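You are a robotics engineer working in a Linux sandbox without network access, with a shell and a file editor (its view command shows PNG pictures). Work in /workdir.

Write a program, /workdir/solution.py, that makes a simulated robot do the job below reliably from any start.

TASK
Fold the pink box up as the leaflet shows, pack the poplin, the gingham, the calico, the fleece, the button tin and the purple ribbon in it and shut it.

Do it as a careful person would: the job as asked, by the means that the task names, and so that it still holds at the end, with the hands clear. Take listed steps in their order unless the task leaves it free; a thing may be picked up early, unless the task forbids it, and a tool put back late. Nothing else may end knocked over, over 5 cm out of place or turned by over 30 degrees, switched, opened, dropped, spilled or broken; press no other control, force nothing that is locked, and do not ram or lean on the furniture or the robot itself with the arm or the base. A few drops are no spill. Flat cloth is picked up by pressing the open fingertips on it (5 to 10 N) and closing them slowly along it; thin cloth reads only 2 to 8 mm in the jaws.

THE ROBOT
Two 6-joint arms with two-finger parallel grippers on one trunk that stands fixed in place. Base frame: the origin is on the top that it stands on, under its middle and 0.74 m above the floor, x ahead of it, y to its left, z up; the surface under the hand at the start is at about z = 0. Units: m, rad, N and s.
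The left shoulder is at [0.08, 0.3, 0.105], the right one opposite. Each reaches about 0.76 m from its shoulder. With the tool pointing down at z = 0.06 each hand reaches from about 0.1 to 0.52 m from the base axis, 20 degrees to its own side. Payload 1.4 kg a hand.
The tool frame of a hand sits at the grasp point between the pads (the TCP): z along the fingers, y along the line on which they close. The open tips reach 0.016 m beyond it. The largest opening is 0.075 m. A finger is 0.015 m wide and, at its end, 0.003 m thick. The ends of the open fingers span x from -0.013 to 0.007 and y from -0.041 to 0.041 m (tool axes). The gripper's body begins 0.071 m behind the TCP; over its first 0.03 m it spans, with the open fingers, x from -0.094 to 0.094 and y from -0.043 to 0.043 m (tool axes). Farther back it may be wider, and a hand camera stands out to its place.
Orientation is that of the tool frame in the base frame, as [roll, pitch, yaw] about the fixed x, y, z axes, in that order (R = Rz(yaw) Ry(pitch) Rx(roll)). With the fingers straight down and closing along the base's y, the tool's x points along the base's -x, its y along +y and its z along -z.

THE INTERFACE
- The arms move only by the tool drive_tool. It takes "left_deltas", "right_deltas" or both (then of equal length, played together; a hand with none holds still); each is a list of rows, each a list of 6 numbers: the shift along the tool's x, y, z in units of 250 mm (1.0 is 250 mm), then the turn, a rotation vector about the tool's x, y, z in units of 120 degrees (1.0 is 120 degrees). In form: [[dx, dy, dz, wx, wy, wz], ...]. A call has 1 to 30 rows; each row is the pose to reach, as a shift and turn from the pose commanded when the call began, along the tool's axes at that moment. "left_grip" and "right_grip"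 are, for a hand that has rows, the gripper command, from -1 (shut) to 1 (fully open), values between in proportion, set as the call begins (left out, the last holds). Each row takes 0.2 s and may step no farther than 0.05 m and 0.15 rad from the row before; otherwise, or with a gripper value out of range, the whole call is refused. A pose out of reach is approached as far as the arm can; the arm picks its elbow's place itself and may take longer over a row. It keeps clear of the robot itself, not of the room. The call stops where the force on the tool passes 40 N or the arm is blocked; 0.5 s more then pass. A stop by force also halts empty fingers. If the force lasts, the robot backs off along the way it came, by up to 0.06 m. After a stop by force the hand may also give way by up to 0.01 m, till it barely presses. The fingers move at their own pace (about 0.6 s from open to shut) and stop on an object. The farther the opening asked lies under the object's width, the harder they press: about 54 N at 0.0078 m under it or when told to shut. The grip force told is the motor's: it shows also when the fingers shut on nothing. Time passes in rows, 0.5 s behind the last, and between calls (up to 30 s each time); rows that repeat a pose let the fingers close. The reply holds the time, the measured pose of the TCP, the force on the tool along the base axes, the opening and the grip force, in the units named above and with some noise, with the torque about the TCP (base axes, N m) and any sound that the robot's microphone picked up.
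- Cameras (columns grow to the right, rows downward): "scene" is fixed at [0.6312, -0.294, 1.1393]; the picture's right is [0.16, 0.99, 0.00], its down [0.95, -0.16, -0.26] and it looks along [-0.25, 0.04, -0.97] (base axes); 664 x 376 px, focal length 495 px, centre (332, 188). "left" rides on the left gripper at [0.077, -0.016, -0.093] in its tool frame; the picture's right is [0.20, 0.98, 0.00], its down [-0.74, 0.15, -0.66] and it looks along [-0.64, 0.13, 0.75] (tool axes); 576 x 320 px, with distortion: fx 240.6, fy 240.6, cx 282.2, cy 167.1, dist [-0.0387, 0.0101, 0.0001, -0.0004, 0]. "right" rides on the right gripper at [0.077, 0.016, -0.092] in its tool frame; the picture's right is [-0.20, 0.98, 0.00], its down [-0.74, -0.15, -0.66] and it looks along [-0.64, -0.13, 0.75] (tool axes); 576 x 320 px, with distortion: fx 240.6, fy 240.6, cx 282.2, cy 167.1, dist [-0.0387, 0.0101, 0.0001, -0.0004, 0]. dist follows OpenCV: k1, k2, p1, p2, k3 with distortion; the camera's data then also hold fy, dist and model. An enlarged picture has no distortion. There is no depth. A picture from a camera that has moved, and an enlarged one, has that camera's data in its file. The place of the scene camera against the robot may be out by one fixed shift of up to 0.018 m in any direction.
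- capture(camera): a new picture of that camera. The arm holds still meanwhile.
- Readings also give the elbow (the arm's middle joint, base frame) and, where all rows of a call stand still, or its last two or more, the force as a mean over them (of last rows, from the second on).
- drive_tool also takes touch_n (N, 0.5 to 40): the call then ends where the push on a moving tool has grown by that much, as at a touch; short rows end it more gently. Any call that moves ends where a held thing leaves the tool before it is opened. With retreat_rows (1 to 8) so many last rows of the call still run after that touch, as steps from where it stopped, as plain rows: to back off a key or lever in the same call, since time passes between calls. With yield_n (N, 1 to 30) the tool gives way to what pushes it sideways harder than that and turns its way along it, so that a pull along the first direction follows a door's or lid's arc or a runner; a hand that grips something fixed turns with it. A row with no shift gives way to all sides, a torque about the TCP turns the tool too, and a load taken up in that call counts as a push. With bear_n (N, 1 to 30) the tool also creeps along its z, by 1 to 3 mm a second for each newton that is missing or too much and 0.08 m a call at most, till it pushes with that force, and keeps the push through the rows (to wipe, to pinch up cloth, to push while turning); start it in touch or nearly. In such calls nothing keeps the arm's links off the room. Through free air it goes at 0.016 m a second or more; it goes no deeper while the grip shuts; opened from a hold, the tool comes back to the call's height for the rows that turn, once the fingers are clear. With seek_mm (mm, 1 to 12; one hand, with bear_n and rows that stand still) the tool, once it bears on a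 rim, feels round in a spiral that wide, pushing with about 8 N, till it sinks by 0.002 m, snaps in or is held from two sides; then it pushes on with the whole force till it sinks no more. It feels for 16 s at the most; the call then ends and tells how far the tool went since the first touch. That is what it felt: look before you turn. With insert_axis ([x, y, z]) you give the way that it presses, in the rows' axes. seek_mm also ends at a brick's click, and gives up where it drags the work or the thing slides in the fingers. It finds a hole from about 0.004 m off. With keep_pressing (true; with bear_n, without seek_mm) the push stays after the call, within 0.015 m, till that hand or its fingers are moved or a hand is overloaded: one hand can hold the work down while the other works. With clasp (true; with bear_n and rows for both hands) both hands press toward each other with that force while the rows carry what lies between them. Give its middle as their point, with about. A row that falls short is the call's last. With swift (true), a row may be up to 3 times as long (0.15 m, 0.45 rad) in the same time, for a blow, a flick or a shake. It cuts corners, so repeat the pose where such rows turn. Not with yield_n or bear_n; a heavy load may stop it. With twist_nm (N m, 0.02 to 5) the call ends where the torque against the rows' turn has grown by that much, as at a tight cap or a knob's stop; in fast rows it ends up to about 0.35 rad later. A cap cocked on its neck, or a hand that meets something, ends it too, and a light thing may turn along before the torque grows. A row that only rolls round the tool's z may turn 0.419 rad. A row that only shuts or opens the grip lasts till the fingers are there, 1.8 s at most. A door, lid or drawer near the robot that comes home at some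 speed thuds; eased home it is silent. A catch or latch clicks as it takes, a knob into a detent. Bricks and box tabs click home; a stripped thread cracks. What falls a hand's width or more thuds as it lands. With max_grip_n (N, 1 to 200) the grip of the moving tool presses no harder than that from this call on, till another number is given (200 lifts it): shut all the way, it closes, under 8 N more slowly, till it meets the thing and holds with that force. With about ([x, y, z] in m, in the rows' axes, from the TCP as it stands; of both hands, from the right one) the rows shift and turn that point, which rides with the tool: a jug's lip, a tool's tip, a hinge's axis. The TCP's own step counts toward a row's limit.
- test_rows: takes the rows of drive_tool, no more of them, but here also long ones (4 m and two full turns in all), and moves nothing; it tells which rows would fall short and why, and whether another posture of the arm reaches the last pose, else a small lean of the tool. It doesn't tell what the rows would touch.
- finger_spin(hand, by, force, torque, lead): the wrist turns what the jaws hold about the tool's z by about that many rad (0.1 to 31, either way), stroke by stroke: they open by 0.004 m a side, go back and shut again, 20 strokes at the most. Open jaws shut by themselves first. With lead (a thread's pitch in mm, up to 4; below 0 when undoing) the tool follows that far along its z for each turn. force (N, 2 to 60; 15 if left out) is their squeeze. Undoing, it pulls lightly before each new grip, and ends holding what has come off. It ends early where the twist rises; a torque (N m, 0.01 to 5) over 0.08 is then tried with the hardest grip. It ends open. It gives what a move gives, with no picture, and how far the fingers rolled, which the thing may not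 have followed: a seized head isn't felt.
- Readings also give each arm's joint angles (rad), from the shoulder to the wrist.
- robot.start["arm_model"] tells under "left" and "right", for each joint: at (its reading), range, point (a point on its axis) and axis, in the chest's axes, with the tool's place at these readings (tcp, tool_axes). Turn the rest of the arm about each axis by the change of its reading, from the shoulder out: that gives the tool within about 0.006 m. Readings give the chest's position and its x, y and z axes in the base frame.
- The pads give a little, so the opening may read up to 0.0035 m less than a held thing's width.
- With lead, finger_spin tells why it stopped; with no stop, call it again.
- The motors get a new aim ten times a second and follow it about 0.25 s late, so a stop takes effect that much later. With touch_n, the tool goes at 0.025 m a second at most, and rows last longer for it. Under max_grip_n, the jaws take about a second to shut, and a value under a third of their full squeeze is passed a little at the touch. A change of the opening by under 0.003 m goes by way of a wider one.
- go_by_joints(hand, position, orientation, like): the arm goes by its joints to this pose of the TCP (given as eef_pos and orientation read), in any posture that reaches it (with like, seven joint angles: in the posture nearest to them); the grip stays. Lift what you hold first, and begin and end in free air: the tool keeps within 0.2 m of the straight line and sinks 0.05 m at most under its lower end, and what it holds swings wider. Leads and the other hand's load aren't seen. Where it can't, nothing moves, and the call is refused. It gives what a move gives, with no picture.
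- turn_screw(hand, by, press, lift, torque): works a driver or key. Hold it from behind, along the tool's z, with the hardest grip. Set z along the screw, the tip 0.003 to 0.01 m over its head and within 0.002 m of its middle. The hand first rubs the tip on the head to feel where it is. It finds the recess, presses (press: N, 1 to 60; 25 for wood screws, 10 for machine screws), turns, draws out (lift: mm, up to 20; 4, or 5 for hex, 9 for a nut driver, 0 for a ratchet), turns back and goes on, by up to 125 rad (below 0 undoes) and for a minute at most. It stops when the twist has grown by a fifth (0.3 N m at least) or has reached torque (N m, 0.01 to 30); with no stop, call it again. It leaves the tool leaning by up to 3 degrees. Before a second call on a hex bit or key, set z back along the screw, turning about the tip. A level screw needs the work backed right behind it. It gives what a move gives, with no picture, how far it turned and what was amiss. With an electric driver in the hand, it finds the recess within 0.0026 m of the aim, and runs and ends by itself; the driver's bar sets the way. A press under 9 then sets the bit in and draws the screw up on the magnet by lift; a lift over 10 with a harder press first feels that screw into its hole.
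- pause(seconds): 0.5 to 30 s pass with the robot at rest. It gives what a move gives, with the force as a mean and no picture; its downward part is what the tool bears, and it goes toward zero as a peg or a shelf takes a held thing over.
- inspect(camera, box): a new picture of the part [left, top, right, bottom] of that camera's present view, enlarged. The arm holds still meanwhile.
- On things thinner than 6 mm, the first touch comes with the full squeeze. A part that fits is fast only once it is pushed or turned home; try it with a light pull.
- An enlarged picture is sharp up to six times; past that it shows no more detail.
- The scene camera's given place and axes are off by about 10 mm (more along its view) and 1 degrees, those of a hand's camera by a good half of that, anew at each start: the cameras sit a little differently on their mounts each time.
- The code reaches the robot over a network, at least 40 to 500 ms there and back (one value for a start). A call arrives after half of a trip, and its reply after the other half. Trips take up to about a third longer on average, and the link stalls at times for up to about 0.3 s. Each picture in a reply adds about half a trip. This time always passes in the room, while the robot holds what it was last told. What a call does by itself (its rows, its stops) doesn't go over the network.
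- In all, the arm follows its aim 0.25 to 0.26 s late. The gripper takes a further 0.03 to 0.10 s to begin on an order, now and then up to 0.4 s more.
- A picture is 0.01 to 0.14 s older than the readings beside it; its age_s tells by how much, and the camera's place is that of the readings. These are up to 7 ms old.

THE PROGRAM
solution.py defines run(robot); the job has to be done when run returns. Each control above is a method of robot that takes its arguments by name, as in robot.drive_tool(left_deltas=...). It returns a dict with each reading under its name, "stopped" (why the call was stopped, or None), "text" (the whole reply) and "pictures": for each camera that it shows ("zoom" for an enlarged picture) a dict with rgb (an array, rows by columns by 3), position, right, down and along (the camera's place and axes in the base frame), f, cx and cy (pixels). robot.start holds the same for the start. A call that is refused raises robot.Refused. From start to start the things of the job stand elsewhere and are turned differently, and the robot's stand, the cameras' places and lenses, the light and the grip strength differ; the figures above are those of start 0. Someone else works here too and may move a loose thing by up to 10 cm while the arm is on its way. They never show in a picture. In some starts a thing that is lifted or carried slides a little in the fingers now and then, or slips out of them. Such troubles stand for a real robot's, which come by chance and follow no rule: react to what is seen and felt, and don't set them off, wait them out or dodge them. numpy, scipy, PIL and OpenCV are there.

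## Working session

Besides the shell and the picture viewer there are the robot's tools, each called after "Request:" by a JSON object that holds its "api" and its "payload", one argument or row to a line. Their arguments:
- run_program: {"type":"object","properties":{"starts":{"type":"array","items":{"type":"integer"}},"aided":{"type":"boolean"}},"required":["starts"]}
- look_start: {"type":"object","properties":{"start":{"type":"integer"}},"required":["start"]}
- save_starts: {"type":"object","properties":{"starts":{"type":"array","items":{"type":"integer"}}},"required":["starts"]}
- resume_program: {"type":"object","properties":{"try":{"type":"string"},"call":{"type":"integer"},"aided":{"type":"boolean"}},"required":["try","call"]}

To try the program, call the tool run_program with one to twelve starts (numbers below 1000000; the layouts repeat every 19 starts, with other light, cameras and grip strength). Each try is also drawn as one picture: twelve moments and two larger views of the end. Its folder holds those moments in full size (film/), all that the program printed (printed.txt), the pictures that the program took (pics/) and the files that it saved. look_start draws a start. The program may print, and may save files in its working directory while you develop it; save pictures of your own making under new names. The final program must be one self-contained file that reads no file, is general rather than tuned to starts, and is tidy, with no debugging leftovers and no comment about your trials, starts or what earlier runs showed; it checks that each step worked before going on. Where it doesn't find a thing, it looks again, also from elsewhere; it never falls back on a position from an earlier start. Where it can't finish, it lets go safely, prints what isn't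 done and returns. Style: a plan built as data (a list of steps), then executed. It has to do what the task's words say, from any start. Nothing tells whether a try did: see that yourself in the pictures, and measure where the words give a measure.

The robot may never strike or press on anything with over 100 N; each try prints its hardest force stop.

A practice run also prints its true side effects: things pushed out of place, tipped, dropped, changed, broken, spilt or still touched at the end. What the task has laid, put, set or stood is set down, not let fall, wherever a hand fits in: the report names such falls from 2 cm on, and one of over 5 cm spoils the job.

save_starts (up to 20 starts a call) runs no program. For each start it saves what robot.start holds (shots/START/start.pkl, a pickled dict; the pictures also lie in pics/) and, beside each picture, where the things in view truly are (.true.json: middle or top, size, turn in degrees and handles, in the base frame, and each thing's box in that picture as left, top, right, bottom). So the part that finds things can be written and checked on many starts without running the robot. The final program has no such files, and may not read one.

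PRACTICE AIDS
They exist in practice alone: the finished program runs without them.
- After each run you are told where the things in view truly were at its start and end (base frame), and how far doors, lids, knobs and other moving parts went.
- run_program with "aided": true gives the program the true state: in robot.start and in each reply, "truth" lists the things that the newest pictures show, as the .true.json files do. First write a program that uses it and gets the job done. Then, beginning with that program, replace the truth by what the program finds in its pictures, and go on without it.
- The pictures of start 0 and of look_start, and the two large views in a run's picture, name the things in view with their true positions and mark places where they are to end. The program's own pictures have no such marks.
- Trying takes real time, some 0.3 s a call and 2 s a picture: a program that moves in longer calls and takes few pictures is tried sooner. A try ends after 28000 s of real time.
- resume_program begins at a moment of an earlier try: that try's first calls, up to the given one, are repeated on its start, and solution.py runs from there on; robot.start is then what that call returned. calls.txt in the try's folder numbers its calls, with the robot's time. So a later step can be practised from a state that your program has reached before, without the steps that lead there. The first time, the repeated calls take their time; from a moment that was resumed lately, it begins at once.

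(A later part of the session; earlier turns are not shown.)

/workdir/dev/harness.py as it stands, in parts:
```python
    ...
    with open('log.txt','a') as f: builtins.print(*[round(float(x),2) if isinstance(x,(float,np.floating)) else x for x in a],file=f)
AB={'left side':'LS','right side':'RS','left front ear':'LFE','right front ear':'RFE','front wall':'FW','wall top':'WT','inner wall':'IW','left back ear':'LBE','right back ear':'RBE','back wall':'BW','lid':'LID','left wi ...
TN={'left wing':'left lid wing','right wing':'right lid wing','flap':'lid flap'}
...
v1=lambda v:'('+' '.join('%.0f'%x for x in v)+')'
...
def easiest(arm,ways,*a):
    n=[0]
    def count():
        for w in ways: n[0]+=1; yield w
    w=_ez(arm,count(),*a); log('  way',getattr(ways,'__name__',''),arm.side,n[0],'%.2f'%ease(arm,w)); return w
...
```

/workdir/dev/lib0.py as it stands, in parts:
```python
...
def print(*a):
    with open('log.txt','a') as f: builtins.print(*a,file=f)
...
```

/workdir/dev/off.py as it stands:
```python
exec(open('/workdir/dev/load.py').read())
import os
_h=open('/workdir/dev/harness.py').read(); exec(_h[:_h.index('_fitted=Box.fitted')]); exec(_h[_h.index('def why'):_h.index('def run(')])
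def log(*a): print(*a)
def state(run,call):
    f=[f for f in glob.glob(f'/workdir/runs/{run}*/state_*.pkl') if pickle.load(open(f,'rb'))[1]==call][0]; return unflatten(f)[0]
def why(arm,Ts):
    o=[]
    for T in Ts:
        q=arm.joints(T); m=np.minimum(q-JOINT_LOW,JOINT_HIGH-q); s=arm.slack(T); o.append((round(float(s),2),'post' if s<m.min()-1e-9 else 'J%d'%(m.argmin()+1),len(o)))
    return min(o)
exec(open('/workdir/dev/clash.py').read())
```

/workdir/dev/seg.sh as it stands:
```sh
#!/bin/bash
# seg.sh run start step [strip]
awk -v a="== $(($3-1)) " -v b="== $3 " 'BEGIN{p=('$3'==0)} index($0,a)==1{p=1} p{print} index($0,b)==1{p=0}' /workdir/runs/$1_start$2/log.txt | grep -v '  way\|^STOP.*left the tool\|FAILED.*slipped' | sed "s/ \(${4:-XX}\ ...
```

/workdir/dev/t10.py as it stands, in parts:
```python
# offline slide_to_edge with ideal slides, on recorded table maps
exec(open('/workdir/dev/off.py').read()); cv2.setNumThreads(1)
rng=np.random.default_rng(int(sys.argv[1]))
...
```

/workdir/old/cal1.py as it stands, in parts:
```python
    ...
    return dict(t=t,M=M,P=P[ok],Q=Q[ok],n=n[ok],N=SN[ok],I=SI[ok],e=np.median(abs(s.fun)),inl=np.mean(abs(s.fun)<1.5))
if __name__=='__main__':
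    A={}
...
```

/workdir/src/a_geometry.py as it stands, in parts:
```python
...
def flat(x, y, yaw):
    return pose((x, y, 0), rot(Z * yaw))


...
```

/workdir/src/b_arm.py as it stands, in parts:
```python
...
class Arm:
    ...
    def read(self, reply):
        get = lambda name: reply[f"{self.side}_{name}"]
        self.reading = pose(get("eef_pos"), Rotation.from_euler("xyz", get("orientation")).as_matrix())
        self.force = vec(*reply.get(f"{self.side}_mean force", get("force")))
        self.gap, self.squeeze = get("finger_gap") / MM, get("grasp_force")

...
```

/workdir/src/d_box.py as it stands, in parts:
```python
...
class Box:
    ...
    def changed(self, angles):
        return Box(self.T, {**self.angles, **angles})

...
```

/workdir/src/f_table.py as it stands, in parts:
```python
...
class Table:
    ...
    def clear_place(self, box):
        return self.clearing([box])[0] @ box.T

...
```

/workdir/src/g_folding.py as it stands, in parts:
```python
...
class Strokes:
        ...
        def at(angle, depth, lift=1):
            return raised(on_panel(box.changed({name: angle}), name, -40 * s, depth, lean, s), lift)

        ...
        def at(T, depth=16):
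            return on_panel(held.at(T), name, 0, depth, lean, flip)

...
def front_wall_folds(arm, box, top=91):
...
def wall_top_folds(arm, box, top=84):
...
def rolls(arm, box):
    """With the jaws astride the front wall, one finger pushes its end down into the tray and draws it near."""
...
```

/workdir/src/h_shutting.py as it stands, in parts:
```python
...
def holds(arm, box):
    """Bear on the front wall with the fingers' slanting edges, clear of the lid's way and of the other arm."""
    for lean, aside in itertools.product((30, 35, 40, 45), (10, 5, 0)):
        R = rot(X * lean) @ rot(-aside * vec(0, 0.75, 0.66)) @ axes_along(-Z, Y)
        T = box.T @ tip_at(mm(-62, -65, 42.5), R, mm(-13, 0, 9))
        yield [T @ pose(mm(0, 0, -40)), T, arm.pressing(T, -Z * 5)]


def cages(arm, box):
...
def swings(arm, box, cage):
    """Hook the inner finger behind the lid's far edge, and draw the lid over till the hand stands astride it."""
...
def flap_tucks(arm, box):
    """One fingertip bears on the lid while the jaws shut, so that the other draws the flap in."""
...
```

```bash
cd /workdir && dev/seg.sh 096 43 11 'LS\|RS' | head -30; dev/seg.sh 096 45 7 'LS\|RS' | head -30;  dev/seg.sh 096 45 8 'LS\|RS' | head -12; dev/seg.sh 096 47 23 'LS\|RS' | head -8; cat dev/clash.py; grep -h "  way" runs/096*/log.txt runs/095*/log.txt | awk '{k=$2" "$3; n[k]++; if($5<0.08) low[k]++; if($4>1) alt[k]++; if(!(k in mn)||$5<mn[k]) mn[k]=$5} END{for(k in n) print k,n[k],"low",low[k]+0,"alt",alt[k]+0,"min",mn[k]}' | sort
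```

```text
== 10 roll the front wall in call 382 t 826.6
  chk 387 0.92 d1/0.2 E[352 -399 -174.1] | T[364 -405 -174.0 0] LFE90 FW89 WT89 IW90 RBE-15
   . 388 pinch r tip (103 1 18) lag (-0 1 1) F (-0 0 0) gap 30.1/0.1 T[364 -405 -174.0 0] LFE90 FW89 WT89 IW90 RBE-15
   . 389 pinch r tip (103 1 18) lag (-0 1 1) F (-0 0 1) gap 2.2/57.2 T[365 -405 -174.0 3] LFE90 FW89 WT89 IW90 RBE-15
   . 390 pinch r tip (45 -197 20) lag (2 -1 -2) F (1 -0 -2) gap 1.9/57.4 T[389 -263 151.0 2] LFE90 FW89 WT89 IW90 RBE-15
   . 391 pinch r tip (105 -1 18) lag (2 -1 0) F (0 -1 1) gap 1.9/57.1 T[390 -263 151.0 2] LFE90 FW89 WT89 IW90 RBE-15
   . 392 grip r tip (105 -0 17) lag (2 -0 -1) F (-0 -1 0) gap 22.0/0.0 T[390 -263 151.0 0] LFE90 FW89 WT89 IW90 RBE-15
   . 393 pinch r tip (108 0 60) lag (2 0 -2) F (-1 0 -0) gap 22.0/0.0 T[390 -263 151.0 0] LFE90 FW89 WT89 IW90 RBE-15
 fit 397 0.91 d4/0.2 E[380 -256 150.2] | T[390 -263 151.0 0] FW89 WT89 IW90 RBE-15
FAILED 397 easiest the work is out of the right arm's reach
 fit 401 0.91 d2/0.2 E[380 -255 150.4] | T[390 -263 151.0 0] FW89 WT89 IW90 RBE-15
FAILED 401 easiest the work is out of the right arm's reach
 fit 405 0.92 d0/0.0 E[380 -255 150.4] | T[390 -263 151.0 0] FW89 WT89 IW90 RBE-15
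FAILED 405 easiest the work is out of the right arm's reach
 fit 409 0.92 d0/0.0 E[380 -255 150.3] | T[390 -263 151.0 0] FW89 WT89 IW90 RBE-15
FAILED 409 easiest the work is out of the right arm's reach
 fit 413 0.92 d0/0.0 E[380 -255 150.4] | T[390 -263 151.0 0] FW89 WT89 IW90 RBE-15
FAILED 413 easiest the work is out of the right arm's reach
 fit 417 0.92 d0/0.0 E[380 -255 150.4] | T[390 -263 151.0 0] FW89 WT89 IW90 RBE-15
FAILED 417 easiest the work is out of the right arm's reach
Trace easiest:901 < easiest:1933 < fold:1526 < turn_ear:1540 < carry_out:1836 <run_path>.Failed: the work is out of the right arm's reach
== 6 turn the left front ear in call 351 t 629.5
  chk 355 0.91 d1/0.2 E[353 -392 -178.6] | T[359 -385 -179.0 0] LFE91 RFE90 LBE-15
   . 356 pinch r tip (-65 -67 16) lag (0 1 1) F (-1 -0 1) gap 24.1/0.0 T[359 -385 -179.0 0] LFE91 RFE90 LBE-15
   . 357 pinch r tip (-64 -67 14) lag (1 2 -1) F (-1 0 0) gap 2.2/55.5 T[359 -386 -179.0 0] LFE90 RFE90 LBE-15
   . 358 pinch r tip (-70 -83 10) lag (-6 3 13) F (-1 -1 3) gap 2.2/54.8 T[371 -359 -172.0 60] LFE85 RFE89 FW58 WT2 LBE-15
   . 360 pinch r tip (-67 -69 14) lag (-2 -1 -0) F (1 -1 1) gap 2.2/54.6 T[373 -396 -171.0 0] LFE82 RFE89 FW28 LBE-15
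   . 361 grip r tip (-66 -69 14) lag (-1 -0 -0) F (1 -0 -0) gap 22.1/0.0 T[373 -396 -171.0 0] LFE82 RFE89 FW28 LBE-15
   . 362 pinch r tip (-67 -69 54) lag (-1 -1 -4) F (-0 -1 -2) gap 22.1/0.1 T[373 -396 -171.0 0] LFE82 RFE89 FW28 LBE-15
 fit 366 0.89 d17/7.9 E[366 -404 -170.8] FW31 | T[373 -396 -171.0 0] LFE82 RFE89 FW28 RBE-15
== 7 lift the front wall call 367 t 665.9
== 7 lift the front wall call 367 t 665.9
  chk 371 0.91 d1/0.1 E[366 -403 -170.7] | T[373 -396 -171.0 0] RFE89 FW28 RBE-15
   . 372 pinch r tip (101 1 17) lag (-2 1 -0) F (1 1 -0) gap 30.0/0.1 T[373 -396 -171.0 0] RFE89 FW28 RBE-15
   . 373 pinch r tip (101 0 16) lag (-2 0 -1) F (1 -0 0) gap 2.2/54.8 T[373 -396 -171.0 0] RFE89 FW28 RBE-15
   . 374 pinch r tip (114 -23 22) lag (-2 1 -0) F (-1 1 0) gap 2.2/54.6 T[358 -382 -175.0 2] RFE89 FW28 RBE-15
   . 375 pinch r tip (101 1 19) lag (-2 1 1) F (-1 -1 0) gap 2.2/55.0 T[358 -382 -175.0 1] RFE89 FW28 RBE-15
   . 376 grip r tip (102 0 18) lag (-1 0 0) F (0 -0 -0) gap 22.1/0.1 T[358 -382 -175.0 0] RFE89 FW28 RBE-15
   . 377 pinch r tip (104 1 60) lag (-2 1 -1) F (-1 -0 -1) gap 22.1/0.1 T[358 -382 -175.0 0] RFE89 FW28 RBE-15
 fit 381 0.88 d2/0.0 E[351 -389 -175.0] | T[358 -382 -175.0 0] LFE82 RFE89 FW28 RBE-15
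FAILED 381 easiest the work is out of the right arm's reach
 fit 385 0.88 d0/0.0 E[351 -389 -175.0] | T[358 -382 -175.0 0] LFE82 RFE89 FW28 RBE-15
FAILED 385 easiest the work is out of the right arm's reach
== 22 pack the purple ribbon call 775 t 1712.9
 fit 779 0.87 d0/0.0 E[311 -268 -92.2] BW35 LID0 LW55 RW54 | T[314 -274 -92.0 0] FW89 WT89 IW90 LBE90 BW34 LW51
FAILED 779 easiest the work is out of the left arm's reach
 fit 783 0.87 d0/0.0 E[312 -268 -92.3] BW35 | T[314 -274 -92.0 0] FW89 WT89 IW90 LBE90 BW34 LW51
 fit 787 0.88 d0/0.0 E[311 -268 -92.3] BW35 LID0 LW55 RW54 | T[314 -274 -92.0 0] FW89 WT89 IW90 LBE90 BW34 LW51
FAILED 787 easiest the work is out of the left arm's reach
 fit 791 0.88 d0/0.0 E[311 -268 -92.3] BW35 | T[314 -274 -92.0 0] FW89 WT89 IW90 LBE90 BW34 LW51
 fit 795 0.87 d0/0.1 E[312 -268 -92.3] BW35 LID0 LW55 RW55 | T[314 -274 -92.0 0] FW89 WT89 IW90 LBE90 BW34 LW51
# offline hand model: signed distance (mm, approximate) of points given in the tool frame
def hand_sdf(p,gap,side):
    x,y,z=(p*1e3).T; box=lambda *a:np.max(a,0)
    t=np.interp(z,[-50,-12,16],[23,6,3]); ay=abs(y)-gap/2; xl=np.interp(z,[-52,-44,-35,16],[-95,-68,-52,-7])
    cy=-18 if side=='left' else 18
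    return np.array([box(z-16,-70-z,x-6.5,(xl-x)*.72,-ay,ay-t),box(z+63,-88-z,x-6.5,-96-x,abs(y)-43),box(z+87,-215-z,np.hypot(x+44,y)-np.where(z<-140,50,30)),
        np.sqrt((x-85)**2+(y-cy)**2+(z+110)**2)-18,box(x-85,-20-x,np.hypot(y-cy*(x+44)/129,z+118)-6)])
PARTS=['finger','plate','motor','camera','stalk']
def panel_points(P,step=4e-3):
    lo,hi=P.outline.min(0),P.outline.max(0); g=np.array([(a,b,lo[2]) for a in np.arange(lo[0]+step/2,hi[0],step) for b in np.arange(lo[1]+step/2,hi[1],step)])
    c=np.float32(P.outline[:,:2]); return np.vstack([g[[cv2.pointPolygonTest(c,(float(a),float(b)),False)>0 for a,b,_ in g]],P.rim,P.outline])
PP={n:panel_points(P) for n,P in PANELS.items()}
def clash(arm,T,gap,box,skip=()):
    fr=box.frames(); r=[]
    for n in PANELS:
        d=hand_sdf(apply(inv(T)@fr[n],PP[n]),gap,arm.side).min(1)-1.5
        if n in skip: d[0]=99
        r.append((round(float(d.min())),AB.get(n,n),PARTS[d.argmin()]))
    hull=mm(*[(x,s*y,z) for s in(-1,1) for x,y,z in((6.5,gap/2+3,16),(-7,gap/2+3,16),(-95,gap/2+23,-52),(6.5,gap/2+23,-50),(-95,43,-87),(6.5,43,-87),(-95,43,-65),(6.5,43,-65),(100,30,-105),(88,30,-95))])
    r.append((round(float(apply(T,hull)[:,2].min()*1e3)),'table',''))
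    return sorted(r)[:2]
back_wall_bends right 23 low 0 alt 0 min 0.14
cages left 23 low 3 alt 1 min 0.07
cages right 20 low 1 alt 20 min 0.04
carries right 171 low 0 alt 116 min 0.08
ear_folds right 75 low 2 alt 39 min 0.07
flap_tucks right 12 low 0 alt 10 min 0.09
front_wall_bends right 22 low 0 alt 0 min 0.22
front_wall_folds right 21 low 2 alt 0 min 0.04
holds left 20 low 1 alt 4 min 0.06
lid_edge_folds left 20 low 0 alt 20 min 0.09
lid_edge_folds right 30 low 0 alt 17 min 0.09
presses right 36 low 0 alt 0 min 0.27
rolls right 29 low 5 alt 0 min 0.04
side_folds right 45 low 0 alt 33 min 0.08
side_lifts right 46 low 0 alt 46 min 0.08
slides right 132 low 0 alt 63 min 0.08
straddles right 2 low 0 alt 0 min 0.43
swings right 20 low 0 alt 20 min 0.09
transfers left 42 low 0 alt 40 min 0.08
transfers right 139 low 0 alt 20 min 0.08
wall_top_folds right 21 low 0 alt 0 min 0.10
```

```bash
cd /workdir && python3 dev/sheet.py /tmp/s.png 2 1 runs/096_start43/map_*.png runs/096_start43/pics/000_scene.png runs/096_start47/map_*.png runs/096_start47/pics/000_scene.png 2>&1 | tail -1; ls runs/096_start43/pics | head -3; cat dev/sheet.py
```

```text
000_left.json
000_left.png
000_right.json
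import sys,glob
from PIL import Image, ImageDraw
out=sys.argv[1]; cols=int(sys.argv[2]); sc=float(sys.argv[3]); fs=sys.argv[4:]
w,h=int(664*sc),int(376*sc)
W=Image.new('RGB',(w*cols,h*((len(fs)+cols-1)//cols)))
for j,f in enumerate(fs):
    im=Image.open(f).convert('RGB'); k=min(w/im.size[0],h/im.size[1]); im=im.resize((int(im.size[0]*k),int(im.size[1]*k)),Image.LANCZOS)
    d=ImageDraw.Draw(im); t=f.split('/')[-1][:-4]; d.rectangle([0,0,6*len(t)+4,12],fill='black'); d.text((2,0),t,fill='yellow')
    W.paste(im,((j%cols)*w,(j//cols)*h))
len(sys.argv)>4 and W.save(out)
```

View /tmp/s.png

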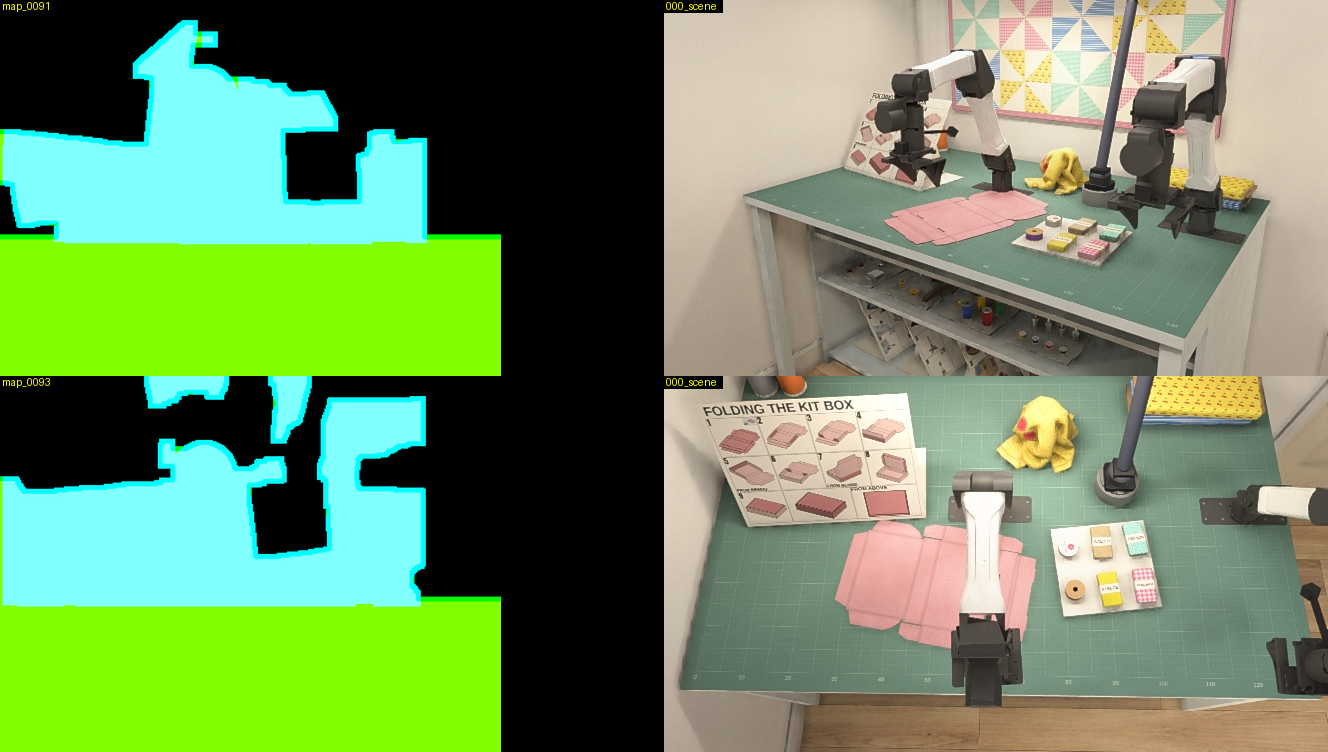

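```bash
cd /workdir && cat dev/load.py; cat > dev/t15.py <<'E'
exec(open('/workdir/dev/off.py').read())
import time
def best(arm,ways):
    b=(-9,'',0)
    for k,w in enumerate(ways):
        r=why(arm,list(w))
        if r>b: b=r[:3]; kk=k
        if r[0]>0.15: break
    return '%5.2f %s@%d#%d'%(*b,kk)
if __name__=='__main__':
  job=state('096_start45',367); arm=job.right
  print('front_wall_folds / rolls / wall_top')
  for x in (0.33,0.35,0.37):
    for y in (-0.37,-0.39,-0.41):
      for yaw in (180,185,190):
        b=job.box.at(flat(x,y,yaw)); b2=b.changed({'front wall':54,'wall top':35})
        print(x,y,yaw,best(arm,front_wall_folds(arm,b)),'|',best(arm,rolls(arm,b2)),'|',best(arm,wall_top_folds(arm,b.changed({'front wall':54}))))
E
time python3 dev/t15.py
```

```text
import glob,pickle,json,time,sys
for _f in sorted(glob.glob('/workdir/src/[a-y]_*.py')): exec(compile(open(_f).read(),_f,'exec'))
np.set_printoptions(precision=2,suppress=True,linewidth=200)
front_wall_folds / rolls / wall_top
0.33 -0.37 180 -0.18 J4@0#0 |  0.30 J4@0#0 |  0.15 J4@0#0
0.33 -0.37 185 -0.08 J4@0#0 |  0.23 J4@0#0 |  0.21 J4@0#0
0.33 -0.37 190  0.00 J4@0#0 |  0.16 J4@0#0 |  0.26 J4@5#0
0.33 -0.39 180 -0.10 J4@0#0 |  0.24 J4@0#0 |  0.20 J4@0#0
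0.33 -0.39 185 -0.01 J4@0#0 |  0.17 J4@0#0 |  0.26 J4@0#0
0.33 -0.39 190  0.08 J4@0#0 |  0.11 J4@0#0 |  0.18 J4@5#0
0.33 -0.41 180 -0.03 J4@0#0 |  0.19 J4@0#0 |  0.25 J4@0#0
0.33 -0.41 185  0.06 J4@0#0 |  0.12 J4@0#0 |  0.20 J4@5#0
0.33 -0.41 190  0.15 J4@0#0 |  0.06 J4@0#0 |  0.11 J4@5#0
0.35 -0.37 180 -0.19 J4@0#0 |  0.29 J4@0#0 |  0.14 J4@0#0
0.35 -0.37 185 -0.09 J4@0#0 |  0.22 J4@0#0 |  0.22 J4@0#0
0.35 -0.37 190  0.01 J4@0#0 |  0.15 J4@0#0 |  0.24 J4@5#0
0.35 -0.39 180 -0.12 J4@0#0 |  0.23 J4@0#0 |  0.20 J4@0#0
0.35 -0.39 185 -0.01 J4@0#0 |  0.16 J4@0#0 |  0.26 J4@5#0
0.35 -0.39 190  0.09 J4@0#0 |  0.10 J4@0#0 |  0.17 J4@5#0
0.35 -0.41 180 -0.04 J4@0#0 |  0.18 J4@0#0 |  0.25 J4@0#0
0.35 -0.41 185  0.07 J4@0#0 |  0.11 J4@0#0 |  0.19 J4@5#0
0.35 -0.41 190  0.17 J4@0#0 |  0.05 J4@0#0 |  0.10 J4@5#0
0.37 -0.37 180 -0.22 J4@0#0 |  0.27 J4@0#0 |  0.13 J4@0#0
0.37 -0.37 185 -0.10 J4@0#0 |  0.20 J4@0#0 |  0.21 J4@0#0
0.37 -0.37 190  0.02 J4@0#0 |  0.13 J4@0#0 |  0.22 J4@5#0
0.37 -0.39 180 -0.13 J4@0#0 |  0.22 J4@0#0 |  0.19 J4@0#0
0.37 -0.39 185 -0.01 J4@0#0 |  0.15 J4@0#0 |  0.25 J4@5#0
0.37 -0.39 190  0.10 J4@0#0 |  0.08 J4@0#0 |  0.15 J4@5#0
0.37 -0.41 180 -0.05 J4@0#0 |  0.16 J4@0#0 |  0.24 J4@0#0
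0.37 -0.41 185  0.07 J4@0#0 |  0.09 J4@0#0 |  0.17 J4@5#0
0.37 -0.41 190  0.18 J4@0#0 |  0.03 J4@0#0 |  0.07 J4@5#0
real	0m1.236s
user	0m1.277s
sys	0m0.084s
```

```bash
cd /workdir && cat > dev/t16.py <<'E'
__name__='x'
exec(open('/workdir/dev/t15.py').read())
job=state('096_start47',775); L,R=job.left,job.right
seen=set()
for x,y in ((0.31,-0.17),(0.28,-0.17),(0.34,-0.2),(0.37,-0.2),(0.38,-0.17),(0.38,-0.13)):
  for yaw in (250,260,268,280,290,300):
    T=job.table.clear_place(job.box.at(flat(x,y,yaw))); b=job.box.at(T)
    try: c=easiest(R,cages(R,b),0.06); s=best(R,swings(R,b,c))
    except Failed: s='-'
    print(v1(T[:2,3]*1e3),yaw,'cL',best(L,cages(L,b)),'cR',best(R,cages(R,b)),'hold',best(L,holds(L,b)),'swing',s,'tuck',best(R,flap_tucks(R,b.changed({'back wall':88,'lid':65}))))
E
time python3 dev/t16.py
```

```text
(310 -270) 250 cL  0.07 J6@0#5 cR  0.09 post@12#1 hold -0.10 J6@1#2 swing  0.16 post@15#3 tuck  0.21 post@2#1
(310 -265) 260 cL  0.13 J3@8#5 cR  0.15 J4@0#1 hold  0.15 J6@1#5 swing  0.25 J4@15#4 tuck  0.20 J4@13#0
(310 -260) 268 cL  0.07 J3@8#1 cR  0.15 post@11#3 hold  0.23 J6@1#1 swing  0.22 J4@15#4 tuck  0.20 J4@13#0
(310 -250) 280 cL  0.31 J6@7#0 cR  0.23 J4@0#3 hold  0.15 J3@0#3 swing  0.32 J3@0#5 tuck  0.21 J4@13#0
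(310 -255) 290 cL  0.10 J6@7#0 cR  0.26 post@11#5 hold -0.21 J3@1#7 swing  0.26 J4@15#6 tuck  0.21 J4@13#0
(315 -265) 300 cL -0.12 J6@7#0 cR  0.23 J4@0#5 hold -0.21 J3@0#0 swing  0.34 J4@15#7 tuck  0.22 J4@13#0
(280 -275) 250 cL  0.13 J6@0#5 cR -0.05 post@12#1 hold -0.03 J6@1#2 swing - tuck  0.12 post@2#6
(280 -270) 260 cL  0.17 J3@8#3 cR  0.04 post@11#1 hold  0.21 J6@1#2 swing  0.15 post@15#3 tuck  0.16 J4@13#0
(280 -265) 268 cL  0.22 J3@8#0 cR  0.10 J4@0#1 hold  0.20 J6@1#0 swing  0.18 J4@0#3 tuck  0.16 post@2#3
(280 -255) 280 cL  0.25 J6@8#0 cR  0.10 post@11#3 hold -0.07 J3@0#0 swing  0.22 post@15#4 tuck  0.13 post@2#7
(285 -265) 290 cL  0.04 J6@7#0 cR  0.15 post@10#5 hold -0.21 J3@1#4 swing  0.25 J4@15#5 tuck  0.17 post@2#0
(285 -280) 300 cL -0.19 J6@7#0 cR  0.20 J4@0#5 hold -0.21 J3@0#0 swing  0.20 J4@0#5 tuck  0.16 post@2#7
(340 -270) 250 cL  0.02 J6@0#5 cR  0.22 J4@0#1 hold -0.16 J6@1#2 swing  0.30 post@15#4 tuck  0.22 J4@13#1
(340 -265) 260 cL -0.14 J3@8#5 cR  0.16 J4@0#1 hold  0.08 J6@1#5 swing  0.26 J4@15#5 tuck  0.22 J4@13#0
(340 -255) 268 cL -0.21 J3@8#1 cR  0.29 post@11#3 hold  0.16 J6@1#1 swing  0.22 J3@0#5 tuck  0.22 J4@13#0
(340 -245) 280 cL  0.25 J3@8#0 cR  0.23 J4@0#3 hold  0.23 J3@0#0 swing  0.24 J3@0#6 tuck  0.22 J4@13#0
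(340 -245) 290 cL  0.16 J6@7#0 cR  0.35 J4@0#5 hold -0.21 J3@0#0 swing  0.26 J4@15#7 tuck  0.22 J4@13#0
(340 -250) 300 cL -0.06 J6@7#0 cR  0.25 J4@0#5 hold -0.21 J3@1#1 swing  0.36 J4@15#8 tuck  0.22 J4@13#0
(375 -220) 250 cL  0.02 J3@8#4 cR  0.29 J4@0#1 hold -0.27 J6@1#2 swing  0.27 J3@0#4 tuck  0.20 J4@13#1
(370 -260) 260 cL -0.21 J3@8#5 cR  0.16 J4@0#1 hold  0.01 J6@1#2 swing  0.26 J4@15#6 tuck  0.20 J6@2#0
(375 -250) 268 cL -0.21 J3@7#3 cR  0.31 J4@0#3 hold  0.18 J6@1#2 swing  0.20 J4@15#7 tuck  0.22 J4@13#0
(370 -240) 280 cL  0.01 J3@8#0 cR  0.22 J4@0#3 hold  0.27 J6@1#0 swing  0.33 J4@15#8 tuck  0.21 J4@13#0
(370 -235) 290 cL  0.22 J6@7#0 cR  0.36 J4@0#5 hold -0.21 J3@0#0 swing  0.23 J3@0#8 tuck  0.21 J4@13#0
(375 -230) 300 cL  0.02 J6@7#0 cR  0.25 J4@0#5 hold -0.21 J3@1#4 swing  0.29 J3@0#9 tuck  0.21 J4@13#0
(385 -195) 250 cL  0.28 J3@8#4 cR  0.32 J4@0#1 hold -0.32 J6@1#2 swing  0.23 J3@0#4 tuck  0.18 J4@13#1
(385 -230) 260 cL  0.12 J6@0#5 cR  0.19 J4@0#1 hold -0.05 J6@1#2 swing  0.27 J3@0#6 tuck  0.20 J4@13#1
(380 -250) 268 cL -0.21 J3@7#5 cR  0.31 J4@0#3 hold  0.17 J6@1#2 swing  0.20 J4@15#7 tuck  0.21 J4@13#0
(380 -240) 280 cL -0.21 J3@8#0 cR  0.22 J4@0#3 hold  0.25 J6@1#0 swing  0.30 J3@0#8 tuck  0.21 J4@13#0
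(380 -230) 290 cL  0.24 J6@7#0 cR  0.36 J4@0#5 hold -0.21 J3@0#0 swing  0.24 J4@15#9 tuck  0.21 J4@13#0
(385 -225) 300 cL  0.04 J6@7#0 cR  0.25 J4@0#5 hold -0.21 J3@0#0 swing  0.12 J3@0#9 tuck  0.20 J4@13#0
(390 -180) 250 cL  0.39 J3@8#4 cR  0.33 J4@0#1 hold -0.34 J6@1#2 swing  0.22 J3@0#4 tuck  0.17 J4@13#1
(385 -230) 260 cL  0.12 J6@0#5 cR  0.19 J4@0#1 hold -0.05 J6@1#2 swing  0.27 J3@0#6 tuck  0.20 J4@13#1
(380 -250) 268 cL -0.21 J3@7#5 cR  0.31 J4@0#3 hold  0.17 J6@1#2 swing  0.20 J4@15#7 tuck  0.21 J4@13#0
(380 -240) 280 cL -0.21 J3@8#0 cR  0.22 J4@0#3 hold  0.25 J6@1#0 swing  0.30 J3@0#8 tuck  0.21 J4@13#0
(380 -230) 290 cL  0.24 J6@7#0 cR  0.36 J4@0#5 hold -0.21 J3@0#0 swing  0.24 J4@15#9 tuck  0.21 J4@13#0
(390 -220) 300 cL  0.06 J6@7#0 cR  0.25 J4@0#5 hold -0.21 J3@0#0 swing -0.01 J3@0#9 tuck  0.19 J4@13#0
real	0m16.434s
user	0m16.275s
sys	0m0.291s
```

```bash
cd /workdir && for s in 49 48 53 55 56 92; do echo "--- $s"; dev/seg.sh 096 $s 24 'LS\|RS\|FW\|WT\|IW\|LFE\|RFE\|LBE\|RBE' | head -17 | cut -c1-150; done
```

```text
--- 49
== 23 tuck the lid's wings in call 708 t 1536.7
  chk 712 0.84 d1/0.1 E[313 -206 -92.1] | T[318 -204 -92.0 0] LID62 RW86 FL90
   . 713 brush r tip (-1 -41 77) lag (-1 1 1) F (0 -0 -0) gap 55.9/0.0 T[318 -204 -92.0 0] LID62 RW86 FL90
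   . 714 brush r tip (-1 -43 69) lag (-2 10 9) F (-1 1 2) gap 56.1/0.7 T[318 -204 -92.0 0] LID64 RW86 FL90
   . 715 brush r tip (0 -42 69) lag (-1 6 7) F (-0 -1 2) gap 48.8/4.2 T[316 -204 -92.0 0] LID66 RW86 FL90
   . 716 brush r tip (0 -30 78) lag (0 0 0) F (-1 1 -0) gap 44.0/1.8 T[317 -204 -92.0 0] LID64 RW86 FL109
   . 717 brush r tip (-1 -27 81) lag (0 0 0) F (0 -1 -0) gap 44.2/0.1 T[318 -204 -92.0 0] BW87 LID62 RW86 FL102
   . 718 brush r tip (-3 -26 81) lag (-4 19 19) F (1 0 6) gap 42.7/9.9 T[318 -204 -92.0 0] BW87 LID60 RW86 FL100
   . 719 brush r tip (-4 -4 100) lag (0 0 0) F (-1 0 1) gap 35.2/2.0 T[317 -204 -93.0 0] BW83 LID50 RW53 FL96
   . 720 brush r tip (-5 -13 92) lag (-5 30 33) F (-1 1 9) gap 37.8/18.6 T[317 -204 -93.0 0] BW83 LID54 RW53 FL89
   . 721 brush r tip (-5 -13 91) lag (-6 33 38) F (1 -0 13) gap 37.8/18.8 T[317 -204 -93.0 0] BW81 LID56 RW53 FL89
   . 722 brush r tip (-5 -13 88) lag (-7 35 43) F (0 -2 15) gap 37.6/17.6 T[317 -203 -93.0 0] BW81 LID58 RW51 FL89
   . 723 brush r tip (-7 -9 82) lag (-8 43 36) F (0 -1 14) gap 42.2/14.3 T[316 -202 -93.0 0] BW76 LID63 RW42 FL110
   . 724 brush r tip (-7 -31 58) lag (-7 23 12) F (-0 -1 8) gap 48.2/13.9 T[312 -202 -93.0 0] BW75 LID90 FL114
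   . 725 brush r tip (-7 -30 58) lag (-7 24 19) F (1 -2 14) gap 48.6/16.1 T[312 -202 -93.0 0] BW73 LID91 FL112
FAILED 725 shut the lid does not go down
   . 726 let_go r tip (-7 -36 56) lag (-0 -6 -2) F (-0 0 2) gap 68.6/0.1 T[313 -202 -93.0 0] BW73 LID94 FL90
--- 48
== 23 tuck the lid's wings in call 746 t 1361.7
  chk 750 0.96 d1/0.1 E[313 -213 -92.6] | T[315 -205 -93.0 0] LID59 LW87 RW86 FL89
   . 751 brush r tip (-1 -40 82) lag (-1 -0 1) F (0 -1 1) gap 55.9/0.2 T[315 -205 -93.0 0] LID59 LW87 FL89
   . 752 brush r tip (-1 -43 70) lag (-2 9 9) F (-0 1 2) gap 55.9/0.6 T[315 -205 -93.0 0] LID64 LW87 FL89
   . 753 brush r tip (-1 -42 69) lag (-1 6 8) F (-0 -1 3) gap 48.3/1.4 T[311 -204 -93.0 0] LID66 LW87 FL90
   . 754 brush r tip (-2 -38 70) lag (-2 7 8) F (1 -2 1) gap 41.3/2.3 T[311 -204 -93.0 0] LID66 LW87 FL110
   . 755 brush r tip (-1 -35 70) lag (0 0 0) F (-0 -0 1) gap 35.4/1.3 T[312 -204 -93.0 0] LID67 LW87 FL121
   . 756 brush r tip (-0 -38 65) lag (-0 5 5) F (1 1 -0) gap 33.1/2.2 T[312 -205 -93.0 0] LID70 LW87 FL122
   . 757 brush r tip (-3 -40 60) lag (-3 5 7) F (1 1 1) gap 35.2/2.7 T[311 -204 -93.0 0] LID73 LW87 FL119
   . 758 brush r tip (-3 -42 53) lag (-4 6 8) F (-0 -1 2) gap 35.2/2.0 T[311 -204 -93.0 0] LID77 LW87 FL117
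   . 759 brush r tip (-2 -45 52) lag (-3 7 6) F (0 -0 3) gap 40.6/1.5 T[311 -204 -93.0 0] LID80 LW87 FL99
   . 760 brush r tip (-2 -48 50) lag (-2 6 4) F (-0 -1 1) gap 44.5/0.4 T[311 -204 -93.0 0] LID83 LW87 FL95
   . 761 brush r tip (-2 -48 44) lag (-1 6 4) F (-0 -0 2) gap 44.5/0.3 T[311 -204 -93.0 0] LID88 LW87 FL92
   . 762 shut r tip (-2 -50 40) lag (-3 17 6) F (-0 2 4) gap 44.7/1.0 T[311 -204 -93.0 0] LID90 LW87 FL90
   . 764 shut r tip (1 -52 86) lag (1 -1 -2) F (-1 0 -0) gap 44.5/0.0 T[310 -205 -93.0 0] LID91 LW87 FL90
 fit 768 0.95 d4/0.2 E[307 -213 -92.8] BW90 LID90 | T[310 -205 -93.0 0] BW91 LID91 LW87 RW87 FL90
== 24 shut the lid call 769 t 1410.7
--- 53
== 23 tuck the lid's wings in call 727 t 1322.4
  chk 731 0.96 d0/0.1 E[305 -172 -92.9] | T[305 -172 -93.0 0] LID63 LW86 RW86 FL89
   . 732 brush r tip (-1 -43 77) lag (-1 -0 1) F (0 1 1) gap 56.0/0.1 T[305 -172 -93.0 0] LID63 LW86 FL89
   . 733 brush r tip (-2 -44 69) lag (-4 8 8) F (2 2 0) gap 56.0/0.4 T[305 -172 -93.0 0] LID65 LW86 FL89
   . 734 brush r tip (-1 -42 69) lag (-2 5 7) F (-0 -1 3) gap 48.5/3.5 T[303 -172 -93.0 0] LID66 LW86 FL90
   . 735 brush r tip (-1 -31 78) lag (0 0 0) F (-1 -0 2) gap 42.3/0.1 T[305 -172 -93.0 0] LID64 LW86 FL104
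   . 736 brush r tip (-1 -27 81) lag (0 0 0) F (1 -1 -1) gap 44.0/4.4 T[305 -173 -93.0 0] BW87 LID63 LW86 FL108
   . 737 brush r tip (-2 -27 79) lag (-2 17 17) F (1 -0 4) gap 41.5/8.6 T[305 -173 -93.0 0] BW86 LID62 LW86 FL105
   . 738 brush r tip (-1 -27 77) lag (0 0 0) F (-0 -1 -0) gap 38.0/1.0 T[309 -173 -93.0 0] LID65 LW86 FL115
   . 739 brush r tip (-1 -34 68) lag (-2 8 8) F (0 1 2) gap 35.0/1.8 T[308 -173 -93.0 0] LID68 LW86 FL117
   . 740 brush r tip (-2 -37 61) lag (-2 8 8) F (-1 1 3) gap 35.0/2.5 T[308 -173 -93.0 0] LID73 LW86 FL115
   . 741 brush r tip (-2 -40 53) lag (-4 8 8) F (0 1 3) gap 35.0/3.0 T[308 -173 -93.0 0] LID77 LW86 FL113
   . 742 brush r tip (-1 -44 51) lag (-2 8 5) F (-1 0 2) gap 40.3/1.1 T[307 -172 -93.0 0] LID81 LW86 FL96
   . 743 brush r tip (-1 -48 47) lag (-1 6 2) F (1 1 2) gap 45.2/0.1 T[307 -172 -93.0 0] LID85 LW87 FL94
   . 744 brush r tip (-1 -48 43) lag (-1 6 3) F (-0 0 3) gap 45.2/0.6 T[307 -172 -93.0 0] LID89 LW87 FL91
   . 745 shut r tip (-2 -49 40) lag (-4 17 7) F (0 3 4) gap 45.5/1.3 T[306 -172 -93.0 0] LID90 LW87 FL90
   . 747 shut r tip (0 -53 85) lag (0 -1 -3) F (0 0 -0) gap 45.2/0.0 T[305 -172 -93.0 0] LID91 LW87 FL90
--- 55
== 23 tuck the lid's wings in call 779 t 1646.4
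  chk 784 0.95 d1/0.1 E[306 -218 -90.8] | T[312 -213 -91.0 0] LID62 LW87 RW86 FL89
   . 785 brush r tip (-1 -43 75) lag (-1 -0 0) F (1 0 -0) gap 55.8/0.1 T[312 -213 -91.0 0] LID62 LW87 FL89
   . 786 brush r tip (-2 -44 69) lag (-6 12 11) F (1 1 3) gap 56.2/0.6 T[312 -213 -91.0 0] LID65 LW87 FL89
   . 787 brush r tip (-2 -41 68) lag (-6 10 9) F (0 -0 1) gap 48.4/1.2 T[311 -213 -91.0 0] LID66 LW87 FL91
   . 788 brush r tip (-2 -35 70) lag (-5 12 10) F (-1 -0 3) gap 41.0/3.2 T[311 -212 -91.0 0] LID65 LW87 FL111
   . 789 brush r tip (-2 -33 70) lag (0 0 0) F (0 -1 1) gap 34.3/0.8 T[311 -212 -91.0 0] BW90 LID67 LW87 FL122
   . 790 brush r tip (-1 -35 68) lag (-5 10 11) F (-2 -1 2) gap 34.7/1.8 T[311 -212 -91.0 0] LID68 LW87 FL120
   . 791 brush r tip (-2 -38 62) lag (-6 10 11) F (0 1 2) gap 34.7/1.6 T[311 -212 -91.0 0] LID72 LW87 FL118
   . 792 brush r tip (-2 -40 54) lag (-6 11 12) F (0 -0 2) gap 34.7/2.0 T[311 -212 -91.0 0] LID76 LW87 FL116
   . 793 brush r tip (-1 -44 51) lag (-5 11 6) F (-0 -0 2) gap 39.8/0.3 T[311 -212 -91.0 0] LID80 LW87 FL96
   . 794 brush r tip (-1 -48 49) lag (-4 8 4) F (0 -0 2) gap 44.9/0.4 T[311 -212 -91.0 0] LID84 LW87 FL94
   . 795 brush r tip (-1 -48 43) lag (-4 8 4) F (1 -0 2) gap 44.9/0.2 T[311 -212 -91.0 0] LID88 LW87 FL92
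   . 796 shut r tip (2 -54 40) lag (-8 21 8) F (-0 1 3) gap 44.9/1.3 T[307 -214 -91.0 0] LID90 LW87 FL90
   . 798 shut r tip (1 -54 86) lag (1 -2 -1) F (1 -0 -0) gap 44.9/0.1 T[306 -214 -91.0 0] LID91 LW87 FL89
 fit 803 0.95 d5/0.3 E[302 -220 -91.2] BW90 LID89 | T[306 -214 -91.0 0] BW91 LID91 LW87 RW87 FL89
== 24 shut the lid call 804 t 1715.7
--- 56
== 23 tuck the lid's wings in call 758 t 1629.6
  chk 762 0.96 d1/0.1 E[308 -178 -93.6] | T[324 -185 -93.0 0] LID62 RW86 FL89
   . 763 brush r tip (-1 -43 76) lag (-1 -0 1) F (1 0 0) gap 55.8/0.1 T[324 -185 -93.0 0] LID62 RW86 FL89
   . 764 brush r tip (-2 -44 68) lag (-2 8 7) F (-0 2 2) gap 56.2/1.3 T[324 -185 -93.0 0] LID65 RW86 FL89
   . 765 brush r tip (-1 -42 67) lag (-1 6 6) F (-0 0 2) gap 48.2/0.3 T[324 -185 -93.0 0] LID67 RW86 FL89
   . 766 brush r tip (-0 -39 67) lag (-0 5 5) F (-0 -1 1) gap 38.9/1.8 T[324 -185 -93.0 0] LID68 RW86 FL108
   . 767 brush r tip (-1 -39 66) lag (-1 3 6) F (-0 -1 1) gap 35.4/1.9 T[324 -185 -93.0 0] LID70 RW86 FL111
   . 768 brush r tip (-2 -41 59) lag (-1 4 6) F (0 -2 2) gap 35.4/1.3 T[324 -185 -93.0 0] LID74 RW86 FL109
   . 769 brush r tip (-2 -43 52) lag (-2 4 7) F (-0 -1 3) gap 35.4/2.2 T[324 -185 -93.0 0] LID78 RW86 FL107
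   . 770 brush r tip (-1 -45 52) lag (-2 6 6) F (-0 -1 2) gap 40.3/0.4 T[324 -185 -93.0 0] LID80 RW87 FL96
   . 771 brush r tip (-1 -48 50) lag (-1 5 5) F (-1 -0 2) gap 45.4/0.2 T[324 -185 -93.0 0] LID83 RW87 FL95
   . 772 brush r tip (-1 -48 44) lag (-0 4 4) F (0 -1 2) gap 45.4/0.0 T[324 -185 -93.0 0] LID88 RW87 FL92
   . 773 shut r tip (-2 -50 40) lag (-1 14 7) F (-1 2 4) gap 45.4/0.6 T[324 -185 -93.0 0] LID90 RW87 FL90
   . 775 shut r tip (1 -52 86) lag (1 -1 -2) F (0 -1 -0) gap 45.4/0.0 T[324 -185 -93.0 0] LID91 RW87 FL90
 fit 779 0.92 d1/0.1 E[309 -180 -93.5] BW90 LID89 | T[324 -185 -93.0 0] BW91 LID91 RW87 FL90
== 24 shut the lid call 780 t 1683.6
--- 92
== 23 tuck the lid's wings in call 741 t 1344.4
  chk 745 0.90 d1/0.1 E[311 -178 -94.5] | T[329 -186 -94.0 0] LID64 LW86 RW86 FL89
   . 746 brush r tip (-1 -44 74) lag (-1 -0 1) F (1 -1 1) gap 55.7/0.5 T[329 -186 -94.0 0] LID63 LW86 FL89
   . 747 brush r tip (-2 -43 69) lag (-2 9 8) F (1 -0 1) gap 55.8/0.6 T[329 -186 -94.0 0] LID65 LW86 FL89
   . 748 brush r tip (-1 -41 68) lag (-1 7 6) F (0 1 1) gap 47.9/1.0 T[329 -186 -94.0 0] LID67 LW86 FL89
   . 749 brush r tip (-1 -40 67) lag (-1 4 5) F (1 -1 2) gap 41.3/0.7 T[329 -186 -94.0 0] LID69 LW86 FL101
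   . 750 brush r tip (-0 -40 65) lag (-0 2 5) F (-1 -0 2) gap 34.9/0.8 T[330 -186 -94.0 0] LID72 LW86 FL106
   . 751 brush r tip (-0 -42 58) lag (-0 3 6) F (-1 0 3) gap 34.9/0.9 T[330 -186 -94.0 0] LID76 LW86 FL104
   . 752 brush r tip (0 -43 51) lag (-0 4 6) F (-1 -0 2) gap 34.9/1.2 T[330 -186 -94.0 0] LID79 LW87 FL101
   . 753 brush r tip (-0 -44 52) lag (-0 7 6) F (-0 1 2) gap 40.0/0.3 T[330 -186 -94.0 0] LID80 LW87 FL96
   . 754 brush r tip (-0 -47 50) lag (1 6 4) F (-1 -1 2) gap 45.1/0.1 T[330 -186 -94.0 0] LID84 LW87 FL95
   . 755 brush r tip (-0 -48 44) lag (1 5 4) F (-0 -1 1) gap 45.0/0.1 T[330 -186 -94.0 0] LID88 LW87 FL92
   . 756 shut r tip (0 -49 41) lag (0 15 8) F (-0 1 3) gap 45.2/0.6 T[330 -186 -94.0 0] LID90 LW87 FL90
   . 758 shut r tip (1 -52 87) lag (1 -1 -1) F (0 -1 -1) gap 45.0/0.0 T[330 -186 -94.0 0] LID91 LW87 FL90
 fit 762 0.95 d2/0.1 E[311 -180 -94.4] BW89 LID89 | T[330 -186 -94.0 0] BW91 LID91 LW87 RW87 FL90
== 24 shut the lid call 763 t 1390.8
```

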